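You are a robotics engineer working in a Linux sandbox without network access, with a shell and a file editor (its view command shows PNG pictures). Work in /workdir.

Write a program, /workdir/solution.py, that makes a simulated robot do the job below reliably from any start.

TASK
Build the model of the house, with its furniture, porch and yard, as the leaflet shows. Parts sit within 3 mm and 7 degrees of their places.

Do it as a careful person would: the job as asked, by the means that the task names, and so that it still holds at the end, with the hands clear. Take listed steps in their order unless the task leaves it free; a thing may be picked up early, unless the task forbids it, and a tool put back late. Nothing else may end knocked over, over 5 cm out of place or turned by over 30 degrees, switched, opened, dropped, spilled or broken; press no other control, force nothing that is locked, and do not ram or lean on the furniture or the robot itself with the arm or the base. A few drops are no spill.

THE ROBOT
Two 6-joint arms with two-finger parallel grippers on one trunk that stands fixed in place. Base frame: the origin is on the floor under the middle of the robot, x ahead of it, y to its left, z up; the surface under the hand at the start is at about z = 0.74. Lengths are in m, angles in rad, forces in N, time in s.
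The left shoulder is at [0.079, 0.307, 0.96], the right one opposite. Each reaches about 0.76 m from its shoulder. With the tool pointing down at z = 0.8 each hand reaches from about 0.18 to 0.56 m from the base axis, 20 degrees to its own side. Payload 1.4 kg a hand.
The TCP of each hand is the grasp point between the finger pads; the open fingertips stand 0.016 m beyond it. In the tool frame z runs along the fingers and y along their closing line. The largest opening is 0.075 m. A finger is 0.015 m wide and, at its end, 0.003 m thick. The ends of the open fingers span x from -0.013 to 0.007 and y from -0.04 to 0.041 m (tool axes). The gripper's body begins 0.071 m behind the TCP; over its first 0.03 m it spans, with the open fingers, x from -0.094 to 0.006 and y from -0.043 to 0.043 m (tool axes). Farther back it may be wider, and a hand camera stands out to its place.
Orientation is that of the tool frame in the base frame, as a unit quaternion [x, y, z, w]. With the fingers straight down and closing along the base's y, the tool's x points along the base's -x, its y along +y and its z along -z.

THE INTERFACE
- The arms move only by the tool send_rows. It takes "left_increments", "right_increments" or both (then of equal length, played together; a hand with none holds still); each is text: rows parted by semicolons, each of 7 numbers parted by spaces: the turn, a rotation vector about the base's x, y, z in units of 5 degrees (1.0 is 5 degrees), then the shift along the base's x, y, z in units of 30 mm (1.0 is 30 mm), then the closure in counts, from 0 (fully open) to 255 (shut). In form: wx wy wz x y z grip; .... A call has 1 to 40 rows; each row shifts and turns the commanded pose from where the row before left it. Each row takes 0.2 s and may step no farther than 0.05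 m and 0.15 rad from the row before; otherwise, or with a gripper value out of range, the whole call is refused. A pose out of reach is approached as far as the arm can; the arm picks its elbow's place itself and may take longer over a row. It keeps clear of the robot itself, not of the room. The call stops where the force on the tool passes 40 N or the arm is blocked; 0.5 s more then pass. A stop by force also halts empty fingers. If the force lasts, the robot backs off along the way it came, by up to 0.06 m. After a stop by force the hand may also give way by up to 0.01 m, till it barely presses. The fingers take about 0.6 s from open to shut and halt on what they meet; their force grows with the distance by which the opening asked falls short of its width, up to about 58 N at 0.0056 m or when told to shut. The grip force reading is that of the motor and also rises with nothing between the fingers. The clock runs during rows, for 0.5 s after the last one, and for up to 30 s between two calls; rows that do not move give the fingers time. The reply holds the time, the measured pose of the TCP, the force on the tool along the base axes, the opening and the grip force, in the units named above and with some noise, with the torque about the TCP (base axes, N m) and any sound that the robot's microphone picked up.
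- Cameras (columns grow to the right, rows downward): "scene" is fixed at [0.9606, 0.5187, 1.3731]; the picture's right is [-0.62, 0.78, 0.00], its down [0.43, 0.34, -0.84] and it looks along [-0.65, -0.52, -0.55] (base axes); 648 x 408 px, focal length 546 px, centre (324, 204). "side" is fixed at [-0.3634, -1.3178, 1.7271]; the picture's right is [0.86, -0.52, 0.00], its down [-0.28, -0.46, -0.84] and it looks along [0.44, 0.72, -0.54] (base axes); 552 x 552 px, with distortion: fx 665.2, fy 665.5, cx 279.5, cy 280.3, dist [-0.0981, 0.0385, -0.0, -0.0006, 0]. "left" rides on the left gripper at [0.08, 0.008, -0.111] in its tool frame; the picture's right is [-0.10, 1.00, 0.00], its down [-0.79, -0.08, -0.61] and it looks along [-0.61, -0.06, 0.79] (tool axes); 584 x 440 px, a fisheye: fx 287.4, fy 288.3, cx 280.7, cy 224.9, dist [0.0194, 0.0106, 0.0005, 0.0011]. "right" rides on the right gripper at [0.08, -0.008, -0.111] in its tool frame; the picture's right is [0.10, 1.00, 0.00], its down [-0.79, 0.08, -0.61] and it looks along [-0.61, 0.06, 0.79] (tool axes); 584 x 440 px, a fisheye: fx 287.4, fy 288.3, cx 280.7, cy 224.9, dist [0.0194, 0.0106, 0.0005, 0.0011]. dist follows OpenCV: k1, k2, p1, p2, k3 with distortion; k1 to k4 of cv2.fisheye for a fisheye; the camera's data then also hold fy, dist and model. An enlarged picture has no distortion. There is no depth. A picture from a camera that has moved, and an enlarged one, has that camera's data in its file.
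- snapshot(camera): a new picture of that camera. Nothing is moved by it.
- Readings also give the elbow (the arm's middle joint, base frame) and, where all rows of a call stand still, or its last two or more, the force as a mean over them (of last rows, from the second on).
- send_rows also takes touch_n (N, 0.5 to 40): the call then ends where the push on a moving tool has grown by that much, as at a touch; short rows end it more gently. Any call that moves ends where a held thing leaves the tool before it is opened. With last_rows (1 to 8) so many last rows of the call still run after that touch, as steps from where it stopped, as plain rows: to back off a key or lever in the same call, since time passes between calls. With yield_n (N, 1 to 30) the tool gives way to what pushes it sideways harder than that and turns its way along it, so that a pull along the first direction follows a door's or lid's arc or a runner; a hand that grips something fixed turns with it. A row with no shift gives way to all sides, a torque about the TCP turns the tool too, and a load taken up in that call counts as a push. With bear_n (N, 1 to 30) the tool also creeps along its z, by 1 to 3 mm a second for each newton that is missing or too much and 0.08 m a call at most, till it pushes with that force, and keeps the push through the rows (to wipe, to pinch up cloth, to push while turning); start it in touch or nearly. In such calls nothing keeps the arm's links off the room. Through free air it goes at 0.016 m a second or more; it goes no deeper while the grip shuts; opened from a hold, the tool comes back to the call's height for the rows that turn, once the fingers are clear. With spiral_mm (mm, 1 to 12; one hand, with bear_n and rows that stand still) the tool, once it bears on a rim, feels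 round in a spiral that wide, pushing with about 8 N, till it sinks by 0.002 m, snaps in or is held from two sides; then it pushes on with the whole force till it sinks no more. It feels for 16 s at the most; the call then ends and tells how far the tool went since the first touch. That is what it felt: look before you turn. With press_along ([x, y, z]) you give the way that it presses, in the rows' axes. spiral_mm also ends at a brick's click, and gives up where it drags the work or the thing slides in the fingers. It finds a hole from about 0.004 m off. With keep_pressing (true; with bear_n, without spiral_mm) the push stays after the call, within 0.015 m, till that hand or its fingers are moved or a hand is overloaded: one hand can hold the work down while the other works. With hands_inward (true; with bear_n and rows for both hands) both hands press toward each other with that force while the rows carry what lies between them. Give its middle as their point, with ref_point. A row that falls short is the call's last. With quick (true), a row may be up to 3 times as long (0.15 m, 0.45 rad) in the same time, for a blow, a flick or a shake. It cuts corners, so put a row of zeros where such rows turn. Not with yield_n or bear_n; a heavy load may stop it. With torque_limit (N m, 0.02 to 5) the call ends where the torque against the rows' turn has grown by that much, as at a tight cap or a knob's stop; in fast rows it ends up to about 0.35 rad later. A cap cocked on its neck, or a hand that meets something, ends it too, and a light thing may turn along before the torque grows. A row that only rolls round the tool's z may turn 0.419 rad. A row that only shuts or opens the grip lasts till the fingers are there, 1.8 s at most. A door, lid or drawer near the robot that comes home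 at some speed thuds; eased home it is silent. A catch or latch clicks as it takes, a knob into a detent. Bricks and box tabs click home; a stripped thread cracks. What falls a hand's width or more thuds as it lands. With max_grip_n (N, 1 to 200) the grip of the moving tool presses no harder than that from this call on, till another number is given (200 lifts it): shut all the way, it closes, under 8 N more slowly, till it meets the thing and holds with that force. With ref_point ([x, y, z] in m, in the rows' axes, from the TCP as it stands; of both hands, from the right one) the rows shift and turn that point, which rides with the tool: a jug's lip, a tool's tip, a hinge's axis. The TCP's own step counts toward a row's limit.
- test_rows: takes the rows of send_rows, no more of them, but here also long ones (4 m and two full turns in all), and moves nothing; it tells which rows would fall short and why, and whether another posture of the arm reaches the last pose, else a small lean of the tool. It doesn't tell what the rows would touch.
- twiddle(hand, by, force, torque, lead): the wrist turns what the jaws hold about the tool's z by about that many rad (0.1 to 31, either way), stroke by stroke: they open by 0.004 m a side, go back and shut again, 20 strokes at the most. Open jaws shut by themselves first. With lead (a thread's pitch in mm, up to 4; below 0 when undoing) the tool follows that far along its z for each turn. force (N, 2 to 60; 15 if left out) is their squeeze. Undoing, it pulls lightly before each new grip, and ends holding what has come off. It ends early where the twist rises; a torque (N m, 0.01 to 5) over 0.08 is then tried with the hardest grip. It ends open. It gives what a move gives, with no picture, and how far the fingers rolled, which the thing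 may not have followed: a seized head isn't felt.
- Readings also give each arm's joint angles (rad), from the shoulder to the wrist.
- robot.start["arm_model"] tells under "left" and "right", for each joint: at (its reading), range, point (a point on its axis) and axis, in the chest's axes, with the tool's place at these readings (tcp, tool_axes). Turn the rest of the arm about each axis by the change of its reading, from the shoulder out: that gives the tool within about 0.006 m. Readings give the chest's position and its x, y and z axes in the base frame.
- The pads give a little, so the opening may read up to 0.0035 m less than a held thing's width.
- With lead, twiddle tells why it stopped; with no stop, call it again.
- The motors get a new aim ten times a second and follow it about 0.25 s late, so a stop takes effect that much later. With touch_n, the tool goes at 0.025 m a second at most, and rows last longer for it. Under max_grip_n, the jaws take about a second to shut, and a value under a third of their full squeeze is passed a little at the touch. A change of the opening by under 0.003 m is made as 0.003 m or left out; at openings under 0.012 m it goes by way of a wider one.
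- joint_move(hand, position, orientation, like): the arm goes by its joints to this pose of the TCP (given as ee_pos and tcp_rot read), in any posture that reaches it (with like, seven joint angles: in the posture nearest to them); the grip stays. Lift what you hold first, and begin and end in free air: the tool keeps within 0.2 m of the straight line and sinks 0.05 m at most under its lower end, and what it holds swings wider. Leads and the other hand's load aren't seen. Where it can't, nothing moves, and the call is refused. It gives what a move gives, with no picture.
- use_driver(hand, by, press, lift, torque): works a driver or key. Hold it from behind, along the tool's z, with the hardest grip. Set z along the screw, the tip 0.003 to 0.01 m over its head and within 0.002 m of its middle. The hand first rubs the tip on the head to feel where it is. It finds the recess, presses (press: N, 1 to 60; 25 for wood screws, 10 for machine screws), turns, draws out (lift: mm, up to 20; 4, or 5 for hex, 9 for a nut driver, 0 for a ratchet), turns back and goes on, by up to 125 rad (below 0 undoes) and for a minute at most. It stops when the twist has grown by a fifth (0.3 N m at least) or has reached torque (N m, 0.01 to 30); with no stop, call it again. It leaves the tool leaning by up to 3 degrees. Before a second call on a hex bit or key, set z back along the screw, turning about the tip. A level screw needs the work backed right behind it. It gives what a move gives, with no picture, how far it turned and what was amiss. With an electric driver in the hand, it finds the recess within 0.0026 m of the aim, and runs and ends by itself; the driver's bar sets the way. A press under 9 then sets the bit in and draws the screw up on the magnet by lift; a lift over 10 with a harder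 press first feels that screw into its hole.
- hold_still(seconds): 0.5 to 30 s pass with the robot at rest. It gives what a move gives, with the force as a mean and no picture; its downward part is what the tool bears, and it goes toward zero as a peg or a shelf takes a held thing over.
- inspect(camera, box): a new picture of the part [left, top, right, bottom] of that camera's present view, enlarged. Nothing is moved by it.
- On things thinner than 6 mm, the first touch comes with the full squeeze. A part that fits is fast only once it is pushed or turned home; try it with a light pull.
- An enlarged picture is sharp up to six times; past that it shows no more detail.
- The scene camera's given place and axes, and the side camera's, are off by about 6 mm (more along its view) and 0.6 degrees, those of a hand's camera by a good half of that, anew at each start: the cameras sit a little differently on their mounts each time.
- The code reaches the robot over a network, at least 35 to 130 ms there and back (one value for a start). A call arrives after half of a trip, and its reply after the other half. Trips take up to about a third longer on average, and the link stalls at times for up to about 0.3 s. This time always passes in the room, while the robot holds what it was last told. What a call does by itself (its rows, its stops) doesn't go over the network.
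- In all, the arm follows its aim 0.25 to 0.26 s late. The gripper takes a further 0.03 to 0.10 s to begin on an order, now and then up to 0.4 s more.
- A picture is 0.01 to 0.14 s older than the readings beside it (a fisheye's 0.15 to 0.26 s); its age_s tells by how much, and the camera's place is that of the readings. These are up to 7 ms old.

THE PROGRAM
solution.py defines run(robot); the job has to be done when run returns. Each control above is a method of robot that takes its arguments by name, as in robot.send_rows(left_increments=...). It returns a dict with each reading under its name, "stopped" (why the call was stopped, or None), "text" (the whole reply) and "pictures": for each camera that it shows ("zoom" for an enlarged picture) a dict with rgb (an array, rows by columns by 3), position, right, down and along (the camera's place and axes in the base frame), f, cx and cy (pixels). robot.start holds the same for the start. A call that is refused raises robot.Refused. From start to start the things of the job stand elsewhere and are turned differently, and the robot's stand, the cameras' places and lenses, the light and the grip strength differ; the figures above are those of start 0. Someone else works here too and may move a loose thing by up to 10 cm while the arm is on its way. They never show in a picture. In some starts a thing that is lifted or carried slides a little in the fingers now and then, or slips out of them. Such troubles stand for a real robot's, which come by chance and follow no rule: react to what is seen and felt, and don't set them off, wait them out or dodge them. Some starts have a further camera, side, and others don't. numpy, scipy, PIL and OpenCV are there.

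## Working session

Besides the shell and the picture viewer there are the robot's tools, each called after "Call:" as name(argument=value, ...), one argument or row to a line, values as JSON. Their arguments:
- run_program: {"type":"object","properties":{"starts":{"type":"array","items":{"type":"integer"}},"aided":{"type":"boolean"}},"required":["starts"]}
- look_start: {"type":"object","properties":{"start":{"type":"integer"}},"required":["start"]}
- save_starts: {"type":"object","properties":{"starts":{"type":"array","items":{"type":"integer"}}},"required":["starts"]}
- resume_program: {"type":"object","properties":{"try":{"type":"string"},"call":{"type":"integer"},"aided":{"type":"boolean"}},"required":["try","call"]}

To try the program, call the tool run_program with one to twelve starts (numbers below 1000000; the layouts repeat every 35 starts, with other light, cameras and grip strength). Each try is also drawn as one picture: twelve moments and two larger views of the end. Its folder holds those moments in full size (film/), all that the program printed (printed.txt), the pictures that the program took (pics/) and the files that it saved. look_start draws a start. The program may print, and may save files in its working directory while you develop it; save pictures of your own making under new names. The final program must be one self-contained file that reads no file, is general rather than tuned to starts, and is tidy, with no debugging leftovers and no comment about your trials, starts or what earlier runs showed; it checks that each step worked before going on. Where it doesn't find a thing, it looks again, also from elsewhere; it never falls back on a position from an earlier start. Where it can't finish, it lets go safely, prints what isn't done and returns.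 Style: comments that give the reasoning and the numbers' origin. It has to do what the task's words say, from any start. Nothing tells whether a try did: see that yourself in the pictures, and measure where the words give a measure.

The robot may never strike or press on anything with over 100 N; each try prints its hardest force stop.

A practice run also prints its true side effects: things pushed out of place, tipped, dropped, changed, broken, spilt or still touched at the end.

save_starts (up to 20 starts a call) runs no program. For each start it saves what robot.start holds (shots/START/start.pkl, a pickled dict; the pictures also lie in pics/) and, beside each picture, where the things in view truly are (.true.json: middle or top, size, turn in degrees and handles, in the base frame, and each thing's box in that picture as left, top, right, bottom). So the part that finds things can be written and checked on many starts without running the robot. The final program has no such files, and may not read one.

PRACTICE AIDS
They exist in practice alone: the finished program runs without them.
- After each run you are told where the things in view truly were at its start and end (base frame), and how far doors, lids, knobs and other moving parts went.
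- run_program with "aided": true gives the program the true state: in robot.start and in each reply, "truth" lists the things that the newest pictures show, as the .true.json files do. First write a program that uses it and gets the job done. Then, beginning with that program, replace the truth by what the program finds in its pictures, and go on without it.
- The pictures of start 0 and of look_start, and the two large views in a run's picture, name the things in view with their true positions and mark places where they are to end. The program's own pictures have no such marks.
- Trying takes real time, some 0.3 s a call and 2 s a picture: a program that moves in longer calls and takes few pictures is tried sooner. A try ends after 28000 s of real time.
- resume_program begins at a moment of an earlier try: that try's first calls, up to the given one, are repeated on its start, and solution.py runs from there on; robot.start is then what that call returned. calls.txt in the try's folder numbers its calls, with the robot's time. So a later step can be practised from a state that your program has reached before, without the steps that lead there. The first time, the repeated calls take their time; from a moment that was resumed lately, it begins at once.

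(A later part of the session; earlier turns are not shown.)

```bash
cd /workdir; cat dev/c_arm.py
```

```text
# ----------------------------------------------------------------------------------------------
# The arms. Link lengths are those of robot.start["arm_model"]; the locked third joint is left out.
# ----------------------------------------------------------------------------------------------

SIDES = {'left': 1, 'right': -1}
DOWN = np.diag([-1.0, 1.0, -1.0])       # the tool pointing straight down
WRIST = np.array([-0.044, 0, -0.1663])  # where the last two axes meet, in the tool's frame
# The joints' ranges less 0.08 rad, since the controller cuts rows short 0.04 rad before the ends.
# The elbow also keeps 0.3 rad from straight (0.24), where the arm gets weak and unsteady.
LOWEST = np.array([-1.4, -1.45, 0.55, -1.45, 0.3, -1.98])
HIGHEST = np.array([1.9, 1.98, 2.85, 1.45, 2.84, 1.98])
LEVERS = np.array([0.45, 0.45, 0.35, 0.25, 0.2, 0.12])  # about how far the hand's parts go per radian
WIDEST = 0.075

# A finger's sections, measured with the other hand's camera: height above the TCP, front and back
# along the tool's x, and the outer face's distance from half the opening.
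FINGER = np.array(((-15.2, 6.4, -4, 3), (-4, 7, -15, 5), (7, 7, -25, 6.8), (16, 7, -33, 9.3), (25, 7, -41, 13.3),
                   (42, 7, -57, 20.4), (52, 7, -86.3, 24.5), (60, 7, -92, 24.5)))


def finger_ring(h, opening=0, count=2):
    """Points round a finger at height h. Its inner face leans by 3 degrees, so it pinches with its end."""
    front, back, outer = (np.interp(h, FINGER[:, 0], column) for column in FINGER.T[1:])
    return np.array([(x, opening / 2 + y, -h) for x in np.linspace(front, back, count) for y in (0.049 * (h + 16), outer)])


def finger_solids(opening, sections=len(FINGER)):
    return [Solid(np.vstack([finger_ring(h, opening) for h in pair]) * (1, side, 1))
            for side in (-1, 1) for pair in itertools.pairwise(FINGER[:sections, 0])]


@functools.cache
def hand_shape(opening):
    """Fingers (opening in mm), rail, wrist, and the camera on its stalk."""
    return Shape(finger_solids(opening) + [box((-100, 7), 124, (-92, -60)), lathe(((58, -92), (66, -220)), None, (-44, 0), 8),
                                           box((-15, 80), 24, (-131, -117)), box((68, 94), 40, (-125, -99))])


def hand_balls():
    """The hand as balls (x, y, z, radius, side of the finger), with more margin away from the tips."""
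    balls = [(x, y * side, z, 1 + 0.04 * (h + 15), side) for side in (-1, 1)
             for h, count in ((-15.2, 3), (-10, 4), (-4, 5), (2, 5), (9, 5), (17, 5), (27, 5), (39, 6), (52, 7))
             for x, y, z in finger_ring(h, 0, count)]
    balls += [(x, y, -77, 20, 0) for x in (-86, -60, -34, -8) for y in (-50, -25, 0, 25, 50)]
    balls += [(-44, 0, z, 38, 0) for z in (-110, -140, -170, -200)]
    balls += [(x, 0, -123, 15, 0) for x in (5, 25, 45, 62)] + [(80, 0, -111, 25, 0)]
    balls = np.array(balls)
    return balls[:, :3] * MM, balls[:, 3] * MM, balls[:, 4:] * Y / 2


HAND_POINTS, HAND_RADII, HAND_SLIDES = hand_balls()


def hand_points(opening):
    return HAND_POINTS + HAND_SLIDES * np.asarray(opening)[..., None, None]


# The upper arm, forearm and wrist link in their joints' frames, as shapes and as rows of balls.
LINK_SHAPES = [Shape([box(*spans)]) for spans in ((70, 80, (-40, 300)), ((-40, 285), 76, (-35, 95)), (80, 80, (-110, 35)))]
LINK_POINTS = [np.linspace(a, b, n) * MM for a, b, n in (((0, 0, 130), (0, 0, 264), 3), ((30, 0, 55), (245, 0, 55), 5),
                                                         ((0, 0, -20), (0, 0, -74), 2))]
LINK_RADIUS = 0.055
# The robot's own platform and shoulders, as far as test_rows keeps a hand from them.
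TRUNK = [Body(Shape([box((-200, 156), 1040, (700, 866))]), np.eye(4))] + [
    Body(Shape([lathe(((146, 860), (146, 1015)), None, (60, y), 12)]), np.eye(4)) for y in (-300, 300)]


def link_frames(side, q, stretch=np.zeros(3)):
    """The frames of the six joints and of the tool."""
    q, s = np.moveaxis(q, -1, 0), np.moveaxis(stretch, -1, 0)[..., None]
    steps = ((2, -side * q[0], (0.06, 0.3 * side, 0.96)),
             (1, q[1], 0.02 * X + s[0] * Y),
             (1, q[2] - np.pi / 2, (0.264 + s[1]) * Z),
             (1, q[3] - np.pi / 2, (0.245 + s[2]) * X + 0.06 * Z),
             (0, side * (q[4] - np.pi / 2), -0.074 * Z),
             (2, side * q[5], (0, 0, 0)))
    frames = list(itertools.accumulate((pose(about(axis, radians), shift) for axis, radians, shift in steps), np.matmul))
    return frames + [frames[-1] @ pose(DOWN, -DOWN @ WRIST)]


def joints_for(side, T):
    """Joint angles for a tool pose. Out of reach, the elbow's angle comes out below its range."""
    x, y, z = np.moveaxis(apply(T, WRIST) - (0.06, 0.3 * side, 0.96), -1, 0)
    azimuth = np.arctan2(y, x)
    M = about(2, -azimuth) @ T[..., :3, :3] @ DOWN
    pitch, roll = np.arctan2(M[..., 0, 2], M[..., 2, 2]), np.arctan2(M[..., 1, 0], M[..., 1, 1])
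    swing = -np.arcsin(np.clip(M[..., 1, 2], -1, 1))
    r, z = np.hypot(x, y) - 0.02 + 0.074 * np.sin(pitch), z + 0.074 * np.cos(pitch)
    upper, fore = 0.264, np.hypot(0.245, 0.06)
    bend = np.arccos(np.clip((r * r + z * z - upper ** 2 - fore ** 2) / (2 * upper * fore), -1, 1))
    shoulder = np.arctan2(r, z) - np.arctan2(fore * np.sin(bend), upper + fore * np.cos(bend))
    elbow = bend + np.arctan2(0.06, 0.245)
    return np.stack([-side * azimuth, shoulder, elbow, pitch + np.pi - shoulder - elbow,
                     side * swing + np.pi / 2, side * roll], -1)


def slack(q):
    """How far (rad) the nearest joint is from the end of its range; negative beyond it."""
    return np.minimum(q - LOWEST, HIGHEST - q).min(-1)


def read_tool(reply, name):
    return pose(Rotation.from_quat(reply[name + '_tcp_rot']).as_matrix(), reply[name + '_ee_pos'])


def read_joints(reply, name):
    """The joint angles come rounded to 1 mrad; the TCP's place, good to 0.1 mm, sharpens them."""
    q = np.delete(reply[name + '_joint angles'], 2)
    tools = link_frames(SIDES[name], q + np.vstack([np.zeros(6), 1e-5 * np.eye(6)]))[-1]
    weights = 1 / six(0.035, 0.06)
    J = difference(tools[1:], tools[0]).T / 1e-5 * weights[:, None]
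    return q + np.linalg.solve(J.T @ J + np.eye(6) / 0.3e-3 ** 2, J.T @ (difference(read_tool(reply, name), tools[0]) * weights))


def camera_pose(picture):
    u, _, v = np.linalg.svd(np.c_[picture['right'], picture['down'], picture['along']])
    return pose(u @ v, picture['position'])


class Calibration:
    """Where a hand's camera truly is for given joint readings: a Kalman filter fed by the pictures.

    The unknowns: the stand of the arm, the joints' zeros, their sag under the arm's weight, their
    play, three link lengths, the camera's mount, and a drift that is forgotten as the joints move.
    """
    STAND, ZERO, SAG, PLAY, LINKS, MOUNT, DRIFT = (slice(a, b) for a, b in itertools.pairwise((0, 6, 12, 18, 24, 27, 33, 39)))
    WANDER = 0.08 * DEG
    NOISE = spread(0.03, 0.12)

    def __init__(self, side, mount, q):
        self.side, self.mount, self.q = side, mount, q
        self.state, self.play = np.zeros(39), np.zeros(6)
        self.covariance = np.diag(np.r_[
            six((1.2, 1.2, 2), (25, 25, 8)), np.full(6, 2.0) * DEG, np.r_[0, 0.1, 0.15, 0.8, 0.8, 0] * DEG,
            np.full(6, 0.08) * DEG, np.full(3, 1.5) * MM, six(0.5, 3.5), np.full(6, self.WANDER)] ** 2)

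    def follow(self, q):
        """Take note of a new reading."""
        step = q - self.q
        self.play = np.clip(self.play + step / (0.12 * DEG), -1, 1)
        keep = np.ones(39)
        keep[self.DRIFT] = np.exp(-np.abs(step) / 0.05 - length(step) / 0.5 - 0.02)
        self.state *= keep
        self.covariance = self.covariance * np.outer(keep, keep) + np.diag((1 - keep ** 2) * self.WANDER ** 2)
        self.q = q

    def weights(self, q):
        """The torque (N m) of the links' weight at each joint, with guessed masses: only its course matters."""
        frames = link_frames(self.side, q)
        masses = ((1.0, (0, 0, 0.13)), (1.0, (0.12, 0, 0.05)), (0.45, (0, 0, -0.05)), (0.4, (0, 0, -0.02)), (0.7, (0, 0, -0.08)))
        loads = [(mass, apply(frame, centre)) for (mass, centre), frame in zip(masses, frames[1:6])]
        torques = np.zeros(q.shape)
        for j in range(1, 5):
            axis = frames[j][..., :3, 1] if j < 4 else frames[j][..., :3, 0] * self.side
            arm = sum(mass * (centre - frames[j][..., :3, 3]) for mass, centre in loads[j - 1:])
            torques[..., j] = 9.81 * (arm[..., 0] * axis[..., 1] - arm[..., 1] * axis[..., 0])
        return torques

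    def frames(self, q, s):
        """The true frames of the links and, last, of the camera, were the unknowns s."""
        true = q + s[..., self.ZERO] + s[..., self.SAG] * self.weights(q) + s[..., self.PLAY] * self.play + s[..., self.DRIFT]
        shoulder = at(60, 300 * self.side, 960)
        stand = nudged(shoulder, s[..., self.STAND]) @ inv(shoulder)
        frames = link_frames(self.side, true, s[..., self.LINKS])
        return [stand @ frame for frame in (*frames[1:4], frames[-1] @ (self.mount @ nudged(np.eye(4), s[..., self.MOUNT])))]

    def predict(self):
        """The camera's pose now, its covariance, and its derivatives by the unknowns."""
        poses = self.frames(self.q, self.state + np.vstack([np.zeros(39), 1e-5 * np.eye(39)]))[-1]
        J = difference(poses[1:], poses[0]).T / 1e-5
        return poses[0], J @ self.covariance @ J.T + self.NOISE, J

    def learn(self, seen, covariance):
        """Take over the pose and covariance that a fit made of the prediction."""
        T, expected, J = self.predict()
        gain = self.covariance @ J.T @ np.linalg.inv(expected)
        self.state += gain @ difference(seen, T)
        self.covariance -= gain @ (expected - covariance) @ gain.T
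        self.covariance = (self.covariance + self.covariance.T) / 2


class Arm:
    """One arm: where it truly is, what it holds, and how it is moved."""
    # About how far (rad) each joint stays behind its command by friction, seen in slow sweeps.
    DEAD_BAND = np.array([2, 6, 4, 6, 5, 4]) * 1e-3

    def __init__(self, robot, name):
        self.robot, self.name, self.side = robot, name, SIDES[name]
        self.q = self.aim = self.home = read_joints(robot.start, name)
        mount = inv(read_tool(robot.start, name)) @ camera_pose(robot.start['pictures'][name])
        self.calibration = Calibration(self.side, mount, self.q)
        self.hand = Body(None, inv(mount))
        self.grip, self.load, self.trend = 0, None, np.zeros(6)
        self.take_reading(robot.start)

    def take_reading(self, reply):
        self.q, self.opening = read_joints(reply, self.name), reply[self.name + '_opening']
        self.calibration.follow(self.q)
        self.hand.shape = hand_shape(round(self.opening / MM))
        self.update()

    def update(self):
        """A new body for the camera, so that older pictures keep the pose they were taken from."""
        *links, camera = self.calibration.frames(self.q, self.calibration.state)
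        self.hand.parent = self.camera = Body(None, camera)
        self.links = [Body(shape, T) for shape, T in zip(LINK_SHAPES, links)]

    def tool(self, q):
        """The true pose of the tool at these readings."""
        return self.calibration.frames(q, self.calibration.state)[-1] @ self.hand.local

    def joints(self, T, rounds=3):
        """The readings at which the tool truly stands at T."""
        q = joints_for(self.side, T)
        for _ in range(rounds):
            q = joints_for(self.side, link_frames(self.side, q)[-1] @ inv(self.tool(q)) @ T)
        return q

    def bodies(self, q=None, opening=None):
        """The links and the hand, as they are or as they would be."""
        if q is None:
            return self.links + [self.hand]
        *links, camera = self.calibration.frames(q, self.calibration.state)
        return [Body(shape, T) for shape, T in zip([*LINK_SHAPES, hand_shape(round(opening / MM))], [*links, camera @ self.hand.local])]

    def clearance(self, q, opening, obstacles, load=None):
        """How far the arm, and a load given as points in the tool's frame, stay from the obstacles."""
        *links, camera = self.calibration.frames(q, self.calibration.state)
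        tool, hand = camera @ self.hand.local, hand_points(opening)
        checks = [(apply(tool, hand), HAND_RADII, obstacles + TRUNK),
                  (np.concatenate([apply(T, points) for T, points in zip(links, LINK_POINTS)], 1), LINK_RADIUS, obstacles),
                  # The controller keeps the hand off the trunk by its own readings.
                  (apply(link_frames(self.side, q)[-1], hand), HAND_RADII - 3 * MM, TRUNK)]
        if load is not None:
            checks.append((apply(tool, load), 0, obstacles + TRUNK))
        return np.min([gaps(*check).min(1) for check in checks], 0)

    def send(self, aims, rest=1, **options):
        """Lead the command through these joint angles, a row each, and then rest some rows."""
        tools = link_frames(self.side, np.vstack([self.aim, *aims] + [aims[-1]] * rest))[-1]
        rows = [' '.join(f'{v:.5f}' for v in step) + f' {self.grip}' for step in difference(tools[1:], tools[:-1]) / six(5, 30)]
        self.trend = np.where(np.abs(aims[-1] - self.aim) > 1e-4, np.sign(aims[-1] - [self.aim, *aims][-2]), self.trend)
        self.aim = aims[-1]
        for start in range(0, len(rows), 40):
            reply = self.robot.send_rows(**{self.name + '_increments': ';'.join(rows[start:start + 40])}, **options)
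            self.take_reading(reply)
            # After a stop, or a row that fell short, the command is back where the arm is.
            if reply['stopped'] or 'out of reach' in reply['text']:
                self.aim = self.q
                raise Trouble(f"the {self.name} arm stopped: {reply['stopped'] or 'a pose was out of reach'}")

    def follow(self, path, speed=0.04):
        """Go along a line of joint angles, at speed metres a row, setting off and arriving gently."""
        path = np.vstack([self.aim, path])
        legs = np.diff(path, axis=0)
        # A row may turn the tool by 0.15 rad at most.
        rows = np.r_[0, np.cumsum(np.maximum(np.abs(legs) @ LEVERS / speed, np.abs(legs).sum(1) / 0.14) + 1e-9)]
        count = int(np.ceil(rows[-1])) + 2
        pace = np.minimum(1, np.minimum(np.arange(1, count + 1), np.arange(count, 0, -1)) / 2)
        marks = np.cumsum(pace) / pace.sum() * rows[-1]
        self.send(np.array([np.interp(marks, rows, column) for column in path.T]).T)

    def glide(self, goal, speed=0.015):
        """Take the tool to goal in a straight line."""
        start = self.hand.T
        self.follow(self.joints(nudged(start, np.linspace(0, 1, 7)[1:, None] * difference(goal, start))), speed)

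    def nudge(self, goal):
        """A small step by what the readings still lack; a joint that turns back is helped over its dead band."""
        lack = self.joints(goal) - self.q
        lack[np.abs(lack) * LEVERS < 0.15 * MM] = 0
        aim = self.aim + lack + 1.2 * self.DEAD_BAND * np.sign(lack) * (lack * self.trend < 0)
        self.send([(self.aim + aim) / 2, aim])

    def settle(self, goal, point, sideways, vertical):
        """Nudge until this point of the tool's frame is that near its place. Says whether it is."""
        for tries in range(9):
            error = apply(self.hand.T, point) - apply(goal, point)
            if length(error[:2]) < sideways and abs(error[2]) < vertical:
                return True
            if tries < 8:
                self.nudge(goal)
        return False

    def set_opening(self, opening):
        """Takes effect with the next move."""
        self.grip = int(round(255 * (1 - min(opening, WIDEST) / WIDEST)))

    def open(self, opening):
        self.set_opening(opening)
        self.send([self.aim])

    def shut(self, force):
        self.grip = 255
        self.send([self.aim], rest=3, max_grip_n=force)
```

```bash
cd /workdir; cat dev/d_fit.py dev/e_find.py
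```

```text
# ----------------------------------------------------------------------------------------------
# Measuring: the edges of known shapes are fitted to the pictures. Cameras and things are
# adjusted together, so what counts (a part against its hole) doesn't rest on the arm's readings.
# ----------------------------------------------------------------------------------------------

class View:
    """A picture, the Body that stands for its camera (x right, y down, z along), and what blocks it."""

    def __init__(self, name, picture, camera, blockers=()):
        self.name, self.camera, self.blockers = name, camera, list(blockers)
        self.rgb = np.asarray(picture['rgb'])
        self.size = np.array(self.rgb.shape[1::-1])
        self.f = np.array([picture['f'], picture.get('fy', picture['f'])], float)
        self.centre = np.array([picture['cx'], picture['cy']], float) - 0.5
        self.lens, self.dist = picture.get('model'), picture.get('dist')

    def image(self):
        return cv2.GaussianBlur(self.rgb.astype(np.float32), (0, 0), 0.8)

    @property
    def eye(self):
        return self.camera.T[:3, 3]

    def pixels(self, rays):
        """Directions in the camera's axes to pixels."""
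        x, y, z = np.moveaxis(rays, -1, 0)
        if self.lens == 'fisheye':
            r = np.sqrt(x * x + y * y) + 1e-12
            a = np.arctan2(r, z)
            gain = a / r * np.polyval([*self.dist[::-1], 1], a * a)
            x, y = x * gain, y * gain
        else:
            x, y = x / np.maximum(z, 1e-6), y / np.maximum(z, 1e-6)
            if self.lens:
                k1, k2, p1, p2, k3 = self.dist
                r2 = np.minimum(x * x + y * y, 1.0)
                gain = 1 + r2 * (k1 + r2 * (k2 + r2 * k3))
                x, y = x * gain + 2 * p1 * x * y + p2 * (r2 + 2 * x * x), y * gain + p1 * (r2 + 2 * y * y) + 2 * p2 * x * y
        return np.stack([x * self.f[0] + self.centre[0], y * self.f[1] + self.centre[1]], -1)

    def project(self, points):
        return self.pixels(apply(inv(self.camera.T), points))

    def rays(self, pixels):
        """Pixels to unit directions in the base frame."""
        xy = (pixels - self.centre) / self.f
        if self.lens == 'fisheye':
            a = r = length(xy)[..., None] + 1e-12
            for _ in range(5):
                a = r / np.polyval([*self.dist[::-1], 1], a * a)
            local = np.concatenate([xy / r * np.sin(a), np.cos(a)], -1)
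        else:
            local = np.concatenate([xy, np.ones_like(xy[..., :1])], -1)
            for _ in range(4 if self.lens else 0):
                local[..., :2] += (pixels - self.pixels(local)) / self.f
        return unit(local) @ self.camera.T[:3, :3].T

    def inside(self, pixels, margin=2):
        u, v = np.moveaxis(pixels, -1, 0)
        ok = (u >= margin) & (v >= margin) & (u <= self.size[0] - 1 - margin) & (v <= self.size[1] - 1 - margin)
        if self.lens == 'fisheye':  # its corners are black beyond about 315 px
            ok &= (u - self.centre[0]) ** 2 + (v - self.centre[1]) ** 2 < 305 ** 2
        return ok

    def sample(self, pixels):
        flat = pixels.reshape(len(pixels), -1, 2).astype(np.float32)
        colours = cv2.remap(self.image, flat, None, cv2.INTER_LINEAR, borderMode=cv2.BORDER_REPLICATE)
        return colours.reshape(*pixels.shape[:-1], 3)

    def depth(self, rays, others):
        """How far these rays get before they meet the other bodies or the robot."""
        return np.min([np.full(len(rays), np.inf)] + [body.cast(self.eye, rays) for body in [*others, *self.blockers]], 0)

    def shows(self, points, others):
        ok = self.inside(self.project(points))
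        sight = points[ok] - self.eye
        ok[ok] = self.depth(unit(sight), others) > length(sight) - 0.3 * MM
        return ok

    def edges_of(self, body, others, spacing=6):
        """The edge points of a body that this view should show, every so many pixels, in its frame."""
        eye = apply(inv(body.T), self.eye)
        pixel = max(length(eye - body.shape.middle), 0.08) / self.f[0]
        points, along = body.shape.seen_edges(eye, max(spacing * pixel, 0.5 * MM, body.shape.radius / 60))
        ok = self.shows(apply(body.T, points), [other for other in others if other is not body])
        return points[ok], along[ok]


class Matches:
    """For each visible edge point of a body, the strongest steps of colour within reach across it."""

    def __init__(self, view, body, others, reach):
        self.view, self.body = view, body
        self.points, along = view.edges_of(body, others)
        self.count = len(self.points)
        if not self.count:
            return
        T = inv(view.camera.T) @ body.T
        sight = apply(T, self.points)
        ray = unit(sight)
        self.across = unit(np.cross(ray, along @ T[:3, :3].T))
        # Pixels per radian across the edge, so that all below is in pixels for any lens.
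        place = view.pixels(ray)
        tangent = unit(view.pixels(ray + 1e-4 * np.cross(self.across, ray)) - place)
        normal = np.c_[-tangent[:, 1], tangent[:, 0]]
        self.scale = ((view.pixels(ray + 1e-4 * self.across) - place) * normal).sum(1) / 1e-4
        self.density = np.abs(self.scale) / length(sight)  # pixels per metre
        span = np.ceil(np.clip(reach * np.median(self.density), 3, 50))
        offsets = np.arange(-span - 2, span + 3)
        grid = (place[:, None, None] + offsets[:, None, None] * normal[:, None, None]
                + np.array([-2, 0, 2])[:, None] * tangent[:, None, None])
        profile = view.sample(grid).mean(2)
        # Steps in dark places count for more, as they do for the eye.
        step = length(profile[:, 2:] - profile[:, :-2]) / 2 / np.sqrt((profile[:, 1:-1].mean(2) + 40) / 160)
        left, mid, right = step[:, :-2], step[:, 1:-1], step[:, 2:]
        peak = np.where((mid > left) & (mid >= right), mid, 0)
        best = np.argsort(-peak, axis=1)[:, :4]
        left, mid, right, peak = (np.take_along_axis(v, best, 1) for v in (left, mid, right, peak))
        self.offsets = offsets[2:-2][best] + 0.5 * (left - right) / np.minimum(left - 2 * mid + right, -1e-6)
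        self.strength = peak ** 2 / (peak ** 2 + 8.0 ** 2) * (peak / (peak.max(1, keepdims=True) + 1e-6)) ** 0.5

    def terms(self, blur):
        """Each point's distance from its likely step, in blurs; its weight; its place; the distance's gradient."""
        camera = self.view.camera.T
        world = apply(self.body.T, self.points)
        sight = world - camera[:3, 3]
        blur = np.maximum(blur * self.density, 1.0)
        normal = self.across @ camera[:3, :3].T * (self.scale / length(sight) / blur)[:, None]
        gap = (sight * normal).sum(1)[:, None] - self.offsets / blur[:, None]
        share = self.strength * np.exp(-0.5 * gap ** 2)
        total = share.sum(1)
        return (share * gap).sum(1) / (total + 1e-9), total / (total + 0.15), world, normal

    def support(self):
        """How many of the edge points have a clear step right on them."""
        return self.terms(0.4 * MM)[1].sum() if self.count else 0.0


def adjust(matches, priors, blurs):
    """Gauss-Newton over the bodies in priors, {body: (pose, covariance)} in their parents' frames.

    Returns their new covariances.
    """
    slot = {body: slice(6 * i, 6 * i + 6) for i, body in enumerate(priors)}
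    for blur in blurs:
        H, g = np.zeros((6 * len(slot),) * 2), np.zeros(6 * len(slot))
        for body, (T, covariance) in priors.items():
            H[slot[body], slot[body]] = np.linalg.inv(covariance)
            g[slot[body]] = np.linalg.solve(covariance, difference(body.local, T))
        frames = {body: (body.T[:3, 3], body.parent.T[:3, :3] if body.parent else np.eye(3)) for body in slot}
        for m in matches:
            residual, weight, world, normal = m.terms(blur)
            # A point is good to half a blur. Neighbours share their errors, so no more than 60 count.
            w = 2 * np.sqrt(weight * min(1, 60 / m.count))
            J = np.zeros((m.count, len(g)))
            for sign, moved in ((1, m.body), (-1, m.view.camera)):
                for body in frames.keys() & moved.lineage():
                    origin, axes = frames[body]
                    J[:, slot[body]] += np.c_[np.cross(world - origin, normal) @ axes, normal @ axes] * (sign * w[:, None])
            H += J.T @ J
            g += J.T @ (residual * w)
        step = -np.linalg.solve(H, g)
        for body in slot:
            body.local = nudged(body.local, step[slot[body]])
    covariance = np.linalg.inv(H)
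    return {body: covariance[slot[body], slot[body]] for body in slot}


def fit(views, bodies, others, priors, reach):
    """Fit the bodies in all views, searching ever nearer. Returns the last matches and the covariances."""
    pairs = list(itertools.product(views, bodies))
    for reach in np.geomspace(reach, 1.2 * MM, max(2, int(np.log2(reach / (0.6 * MM)) + 0.7))):
        matches = [m for m in (Matches(view, body, others, reach) for view, body in pairs) if m.count > 3]
        pairs = [(m.view, m.body) for m in matches]
        covariances = adjust(matches, priors, np.geomspace(reach / 2, reach / 5, 4))
    return matches, covariances


def support(matches, body):
    """The share of a body's edge points that were found, and their number."""
    count = sum(m.count for m in matches if m.body is body)
    return sum(m.support() for m in matches if m.body is body) / max(count, 1), count


# ----------------------------------------------------------------------------------------------
# Finding: many poses of a shape are scored against all pictures at once, and the best are bred on.
# ----------------------------------------------------------------------------------------------

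# The paints as the cameras show them in middling light.
COLOURS = {'beige': (204, 184, 141), 'blue': (100, 115, 125), 'brick': (115, 62, 46), 'brown': (80, 48, 28),
           'chimney': (150, 75, 58), 'green': (99, 127, 62), 'grey': (92, 89, 83), 'leaf': (60, 95, 50),
           'orange': (190, 100, 45), 'red': (170, 70, 60), 'rug': (90, 40, 32), 'slate': (100, 100, 98),
           'sofa': (117, 94, 61), 'tan': (130, 100, 65), 'trunk': (80, 60, 38), 'white': (180, 172, 155),
           'yellow': (172, 141, 50)}
# Directions all round, about 14 degrees apart.
LOOKS = (about(2, np.arange(200) * 2.39996) @ about(1, np.arccos(np.linspace(0.995, -0.995, 200))))[:, :, 2]
SAMPLES = 48


def tone(rgb):
    """Hue and brightness, in units of how much light and shade change them."""
    r, g, b = np.moveaxis(np.log(np.asarray(rgb, np.float32) + 10), -1, 0)
    return np.stack([(r - g) / 0.15, (b - g) / 0.18, (r + g + b) / 3 / 0.55], -1)


@functools.cache
def appearance(shape, look):
    """What shows of a shape from one direction: rows of edge point, its direction, face point, its tone."""
    eye = shape.middle + LOOKS[look] * max(0.25, 2 * shape.radius)
    points, along = shape.seen_edges(eye, shape.radius / 16)
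    rays = unit(RANDOM.uniform(shape.low, shape.high, (400, 3)) - eye)
    reach = shape.cast(eye, rays)
    faces = eye + rays[np.isfinite(reach)] * reach[np.isfinite(reach), None]
    faces = [(*point, *tone(COLOURS[name])) for point, name in zip(faces, shape.colours(faces)) if name] or [(np.nan,) * 6]
    return np.c_[np.resize(RANDOM.permutation(np.c_[points, along]), (SAMPLES, 6)), np.resize(faces, (SAMPLES, 6))].astype(np.float32)


def edge_maps(view):
    """For each pixel, how far it is (in thirds of a pixel) to an edge of each of eight directions."""
    gain = 8 / np.sqrt((view.image.mean(2, keepdims=True) + 40) / 160)
    dx, dy = (cv2.Sobel(view.image, cv2.CV_32F, *order, scale=1 / 8) * gain for order in ((1, 0), (0, 1)))
    floor = max(16, 2.5 * np.median(np.hypot(dx, dy).max(2)))  # well above this camera's grain
    edges = cv2.Canny(dx.astype(np.int16), dy.astype(np.int16), floor, 1.7 * floor, L2gradient=True) > 0
    direction = np.arctan2(2 * (dx * dy).sum(2), (dx * dx - dy * dy).sum(2)) / 2 + np.pi / 2
    maps = [cv2.distanceTransform(np.uint8(~edges | (np.abs(np.sin(direction - k * np.pi / 8)) > 0.33)), cv2.DIST_L2, 3)
            for k in range(8)]
    return np.minimum(3 * np.stack(maps, -1), 255).astype(np.uint8)


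class Search:
    """Some pictures, and the bodies that are known to stand in them."""
    STEP = 4  # pixels between the rays that tell what the known bodies hide

    def __init__(self, views, known):
        self.views, self.known = views, list(known)
        self.edges, self.tones = [edge_maps(view) for view in views], [tone(view.image) for view in views]
        grids = [np.stack(np.meshgrid(*(np.arange(0, n, self.STEP) + 1.5 for n in view.size)), -1) for view in views]
        self.rays = [view.rays(grid).reshape(-1, 3) for view, grid in zip(views, grids)]
        self.depths = [view.depth(rays, known).reshape(grid.shape[:2]) for view, rays, grid in zip(views, self.rays, grids)]

    def add(self, body):
        self.known.append(body)
        for view, rays, depth in zip(self.views, self.rays, self.depths):
            np.minimum(depth, body.cast(view.eye, rays).reshape(depth.shape), out=depth)

    def score(self, shape, poses, blur, samples=SAMPLES):
        """How well the shape shows at each pose, from 0 to 1, with edges allowed to be off by blur."""
        total, weight = np.zeros(len(poses)), np.zeros(len(poses))
        for view, edges, tones, depth in zip(self.views, self.edges, self.tones, self.depths):
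            M = (inv(view.camera.T) @ poses).astype(np.float32)
            centre = apply(M, shape.middle)
            density = view.f[0] / length(centre)
            some = np.flatnonzero(view.inside(view.pixels(centre), -0.7 * shape.radius * density) & (centre[:, 2] > 0))
            for chunk in np.array_split(some, len(some) // 2000 + 1) if len(some) else ():
                looks, which = np.unique((-centre[chunk, None] @ M[chunk, :3, :3] @ LOOKS.T)[:, 0].argmax(1), return_inverse=True)
                rows = np.array([appearance(shape, look)[:samples] for look in looks])[which]

                def lookup(points):
                    pixels = np.nan_to_num(view.pixels(points), nan=-9)
                    u, v = np.moveaxis((pixels + 0.5).clip(0, view.size - 1).astype(int), -1, 0)
                    return pixels, u, v, view.inside(pixels) & (depth[v // self.STEP, u // self.STEP] > length(points) - 8 * MM)

                points = apply(M[chunk], rows[..., :3])
                pixels, u, v, seen = lookup(points)
                du, dv = np.moveaxis(view.pixels(points + 1e-3 * rows[..., 3:6] @ M[chunk, :3, :3].swapaxes(1, 2)) - pixels, -1, 0)
                k = np.round(np.arctan2(dv, du) * 8 / np.pi).astype(int)
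                width = 3 * np.maximum(blur * density[chunk], 1.2)[:, None]
                along, across = (np.exp(-0.5 * (edges[v, u, (k + n) % 8] / width) ** 2) for n in (0, 4))
                # In clutter there are edges of every direction; those across count against.
                line = ((along - 0.4 * along * across) * seen).sum(1) / (seen.sum(1) + 1)
                _, u, v, lit = lookup(apply(M[chunk], rows[:, :samples // 2, 6:9]))
                alike = np.nan_to_num(np.exp(-0.5 * length(tones[v, u] - rows[:, :samples // 2, 9:]) ** 2))
                paint = ((alike * lit).sum(1) + 0.5) / (lit.sum(1) + 1)
                # A picture counts as far as it shows the shape whole and large.
                share = seen.mean(1) * np.minimum(shape.radius * density[chunk] / 30, 1)
                total[chunk] += share * line * (0.25 + 0.75 * paint)
                weight[chunk] += share
        return total / (weight + 0.15)

    def ground(self, points):
        """The height of the known bodies under these points."""
        sky = np.r_[points.mean(0)[:2], 100]
        rays = unit(points - sky)
        return 100 + rays[:, 2] * np.min([body.cast(sky, rays) for body in self.known], 0)

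    def seeds(self, kind, rests, places):
        """The poses of a kind resting in these ways on what is under these places, turned all round."""
        places = np.c_[places[:, :2], self.ground(places)]
        step = min(1.3 * grid_step(kind.shape) / kind.shape.radius, 30 * DEG)
        poses = []
        for rest in rests:
            full = 2 * np.pi / (len(kind.turns) if abs(rest[2, 2]) > 0.99 else 1)
            turns = about(2, np.linspace(0, full, int(np.ceil(full / step)), endpoint=False))
            poses.append((pose(turns[:, None], places) @ rest).reshape(-1, 4, 4))
        return np.concatenate(poses)

    def breed(self, shape, seeds, scatter, blur, keep=4):
        """The best few distinct poses near the seeds. scatter is how far off a seed may be."""
        if len(seeds) > 3000:
            seeds = seeds[np.argsort(-self.score(shape, seeds, blur, 12))[:max(1500, len(seeds) // 40)]]
        poses = distinct(shape, seeds[np.argsort(-self.score(shape, seeds, blur))], 2 * blur, 12 * keep)
        centring = pose(p=shape.middle)
        for narrowing, count in ((0.8, 8), (0.6, 5), (0.45, 3), (0.3, 2), (0.2, 1)):
            changes = RANDOM.normal(size=(len(poses), 32, 6)) * scatter * narrowing
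            changes[:, 0] = 0
            changes[:, :12, [0, 1, 5]] = 0  # most things stand level on what is under them
            children = nudged(poses[:, None] @ centring, changes) @ inv(centring)
            scores = self.score(shape, children.reshape(-1, 4, 4), blur * narrowing).reshape(len(poses), -1)
            poses = children[np.arange(len(poses)), scores.argmax(1)][np.argsort(-scores.max(1))]
            poses = distinct(shape, poses, blur, count * keep)
        return poses

    def polish(self, shape, poses, covariance, reach):
        """Fit each of these poses; the best score and pose."""
        results = []
        for T in poses:
            body = Body(shape, T)
            fit(self.views, [body], self.known, {body: (T, covariance)}, reach)
            results.append(body.T)
        scores = self.score(shape, np.array(results), 0.7 * MM)
        return scores.max(), results[scores.argmax()]

    def find(self, kind, rests, places):
        """The best score and pose of a part that lies loose at one of these places."""
        step = grid_step(kind.shape)
        tilt = min(8, 0.25 / kind.shape.radius)  # what a step of the mat's height does to a part of this size
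        scatter = six((tilt, tilt, min(12, 0.6 * step / kind.shape.radius / DEG)), (0.6 * step / MM, 0.6 * step / MM, 3))
        poses = self.breed(kind.shape, self.seeds(kind, rests, places), scatter, 0.6 * step)
        return self.polish(kind.shape, poses, np.diag(scatter ** 2), 0.4 * step)


def grid_step(shape):
    return max(5 * MM, shape.radius / 12)


def grid(shape, low, high):
    """Places over a rectangle of the table, as close as a search for this shape needs them."""
    x, y = np.meshgrid(*(np.arange(a, b, grid_step(shape)) for a, b in zip(low[:2], high[:2])))
    return np.c_[x.ravel(), y.ravel(), np.full(x.size, TABLE_TOP)]


def distinct(shape, poses, apart, count):
    """The first so many poses that differ from all before them by more than apart."""
    corners = apply(poses, np.array([shape.low, shape.high, (shape.low[0], shape.high[1], shape.low[2])]))
    kept, free = [], np.ones(len(poses), bool)
    while free.any() and len(kept) < count:
        kept.append(free.argmax())
        free &= length(corners - corners[kept[-1]]).max(1) > apart
    return poses[kept]
```

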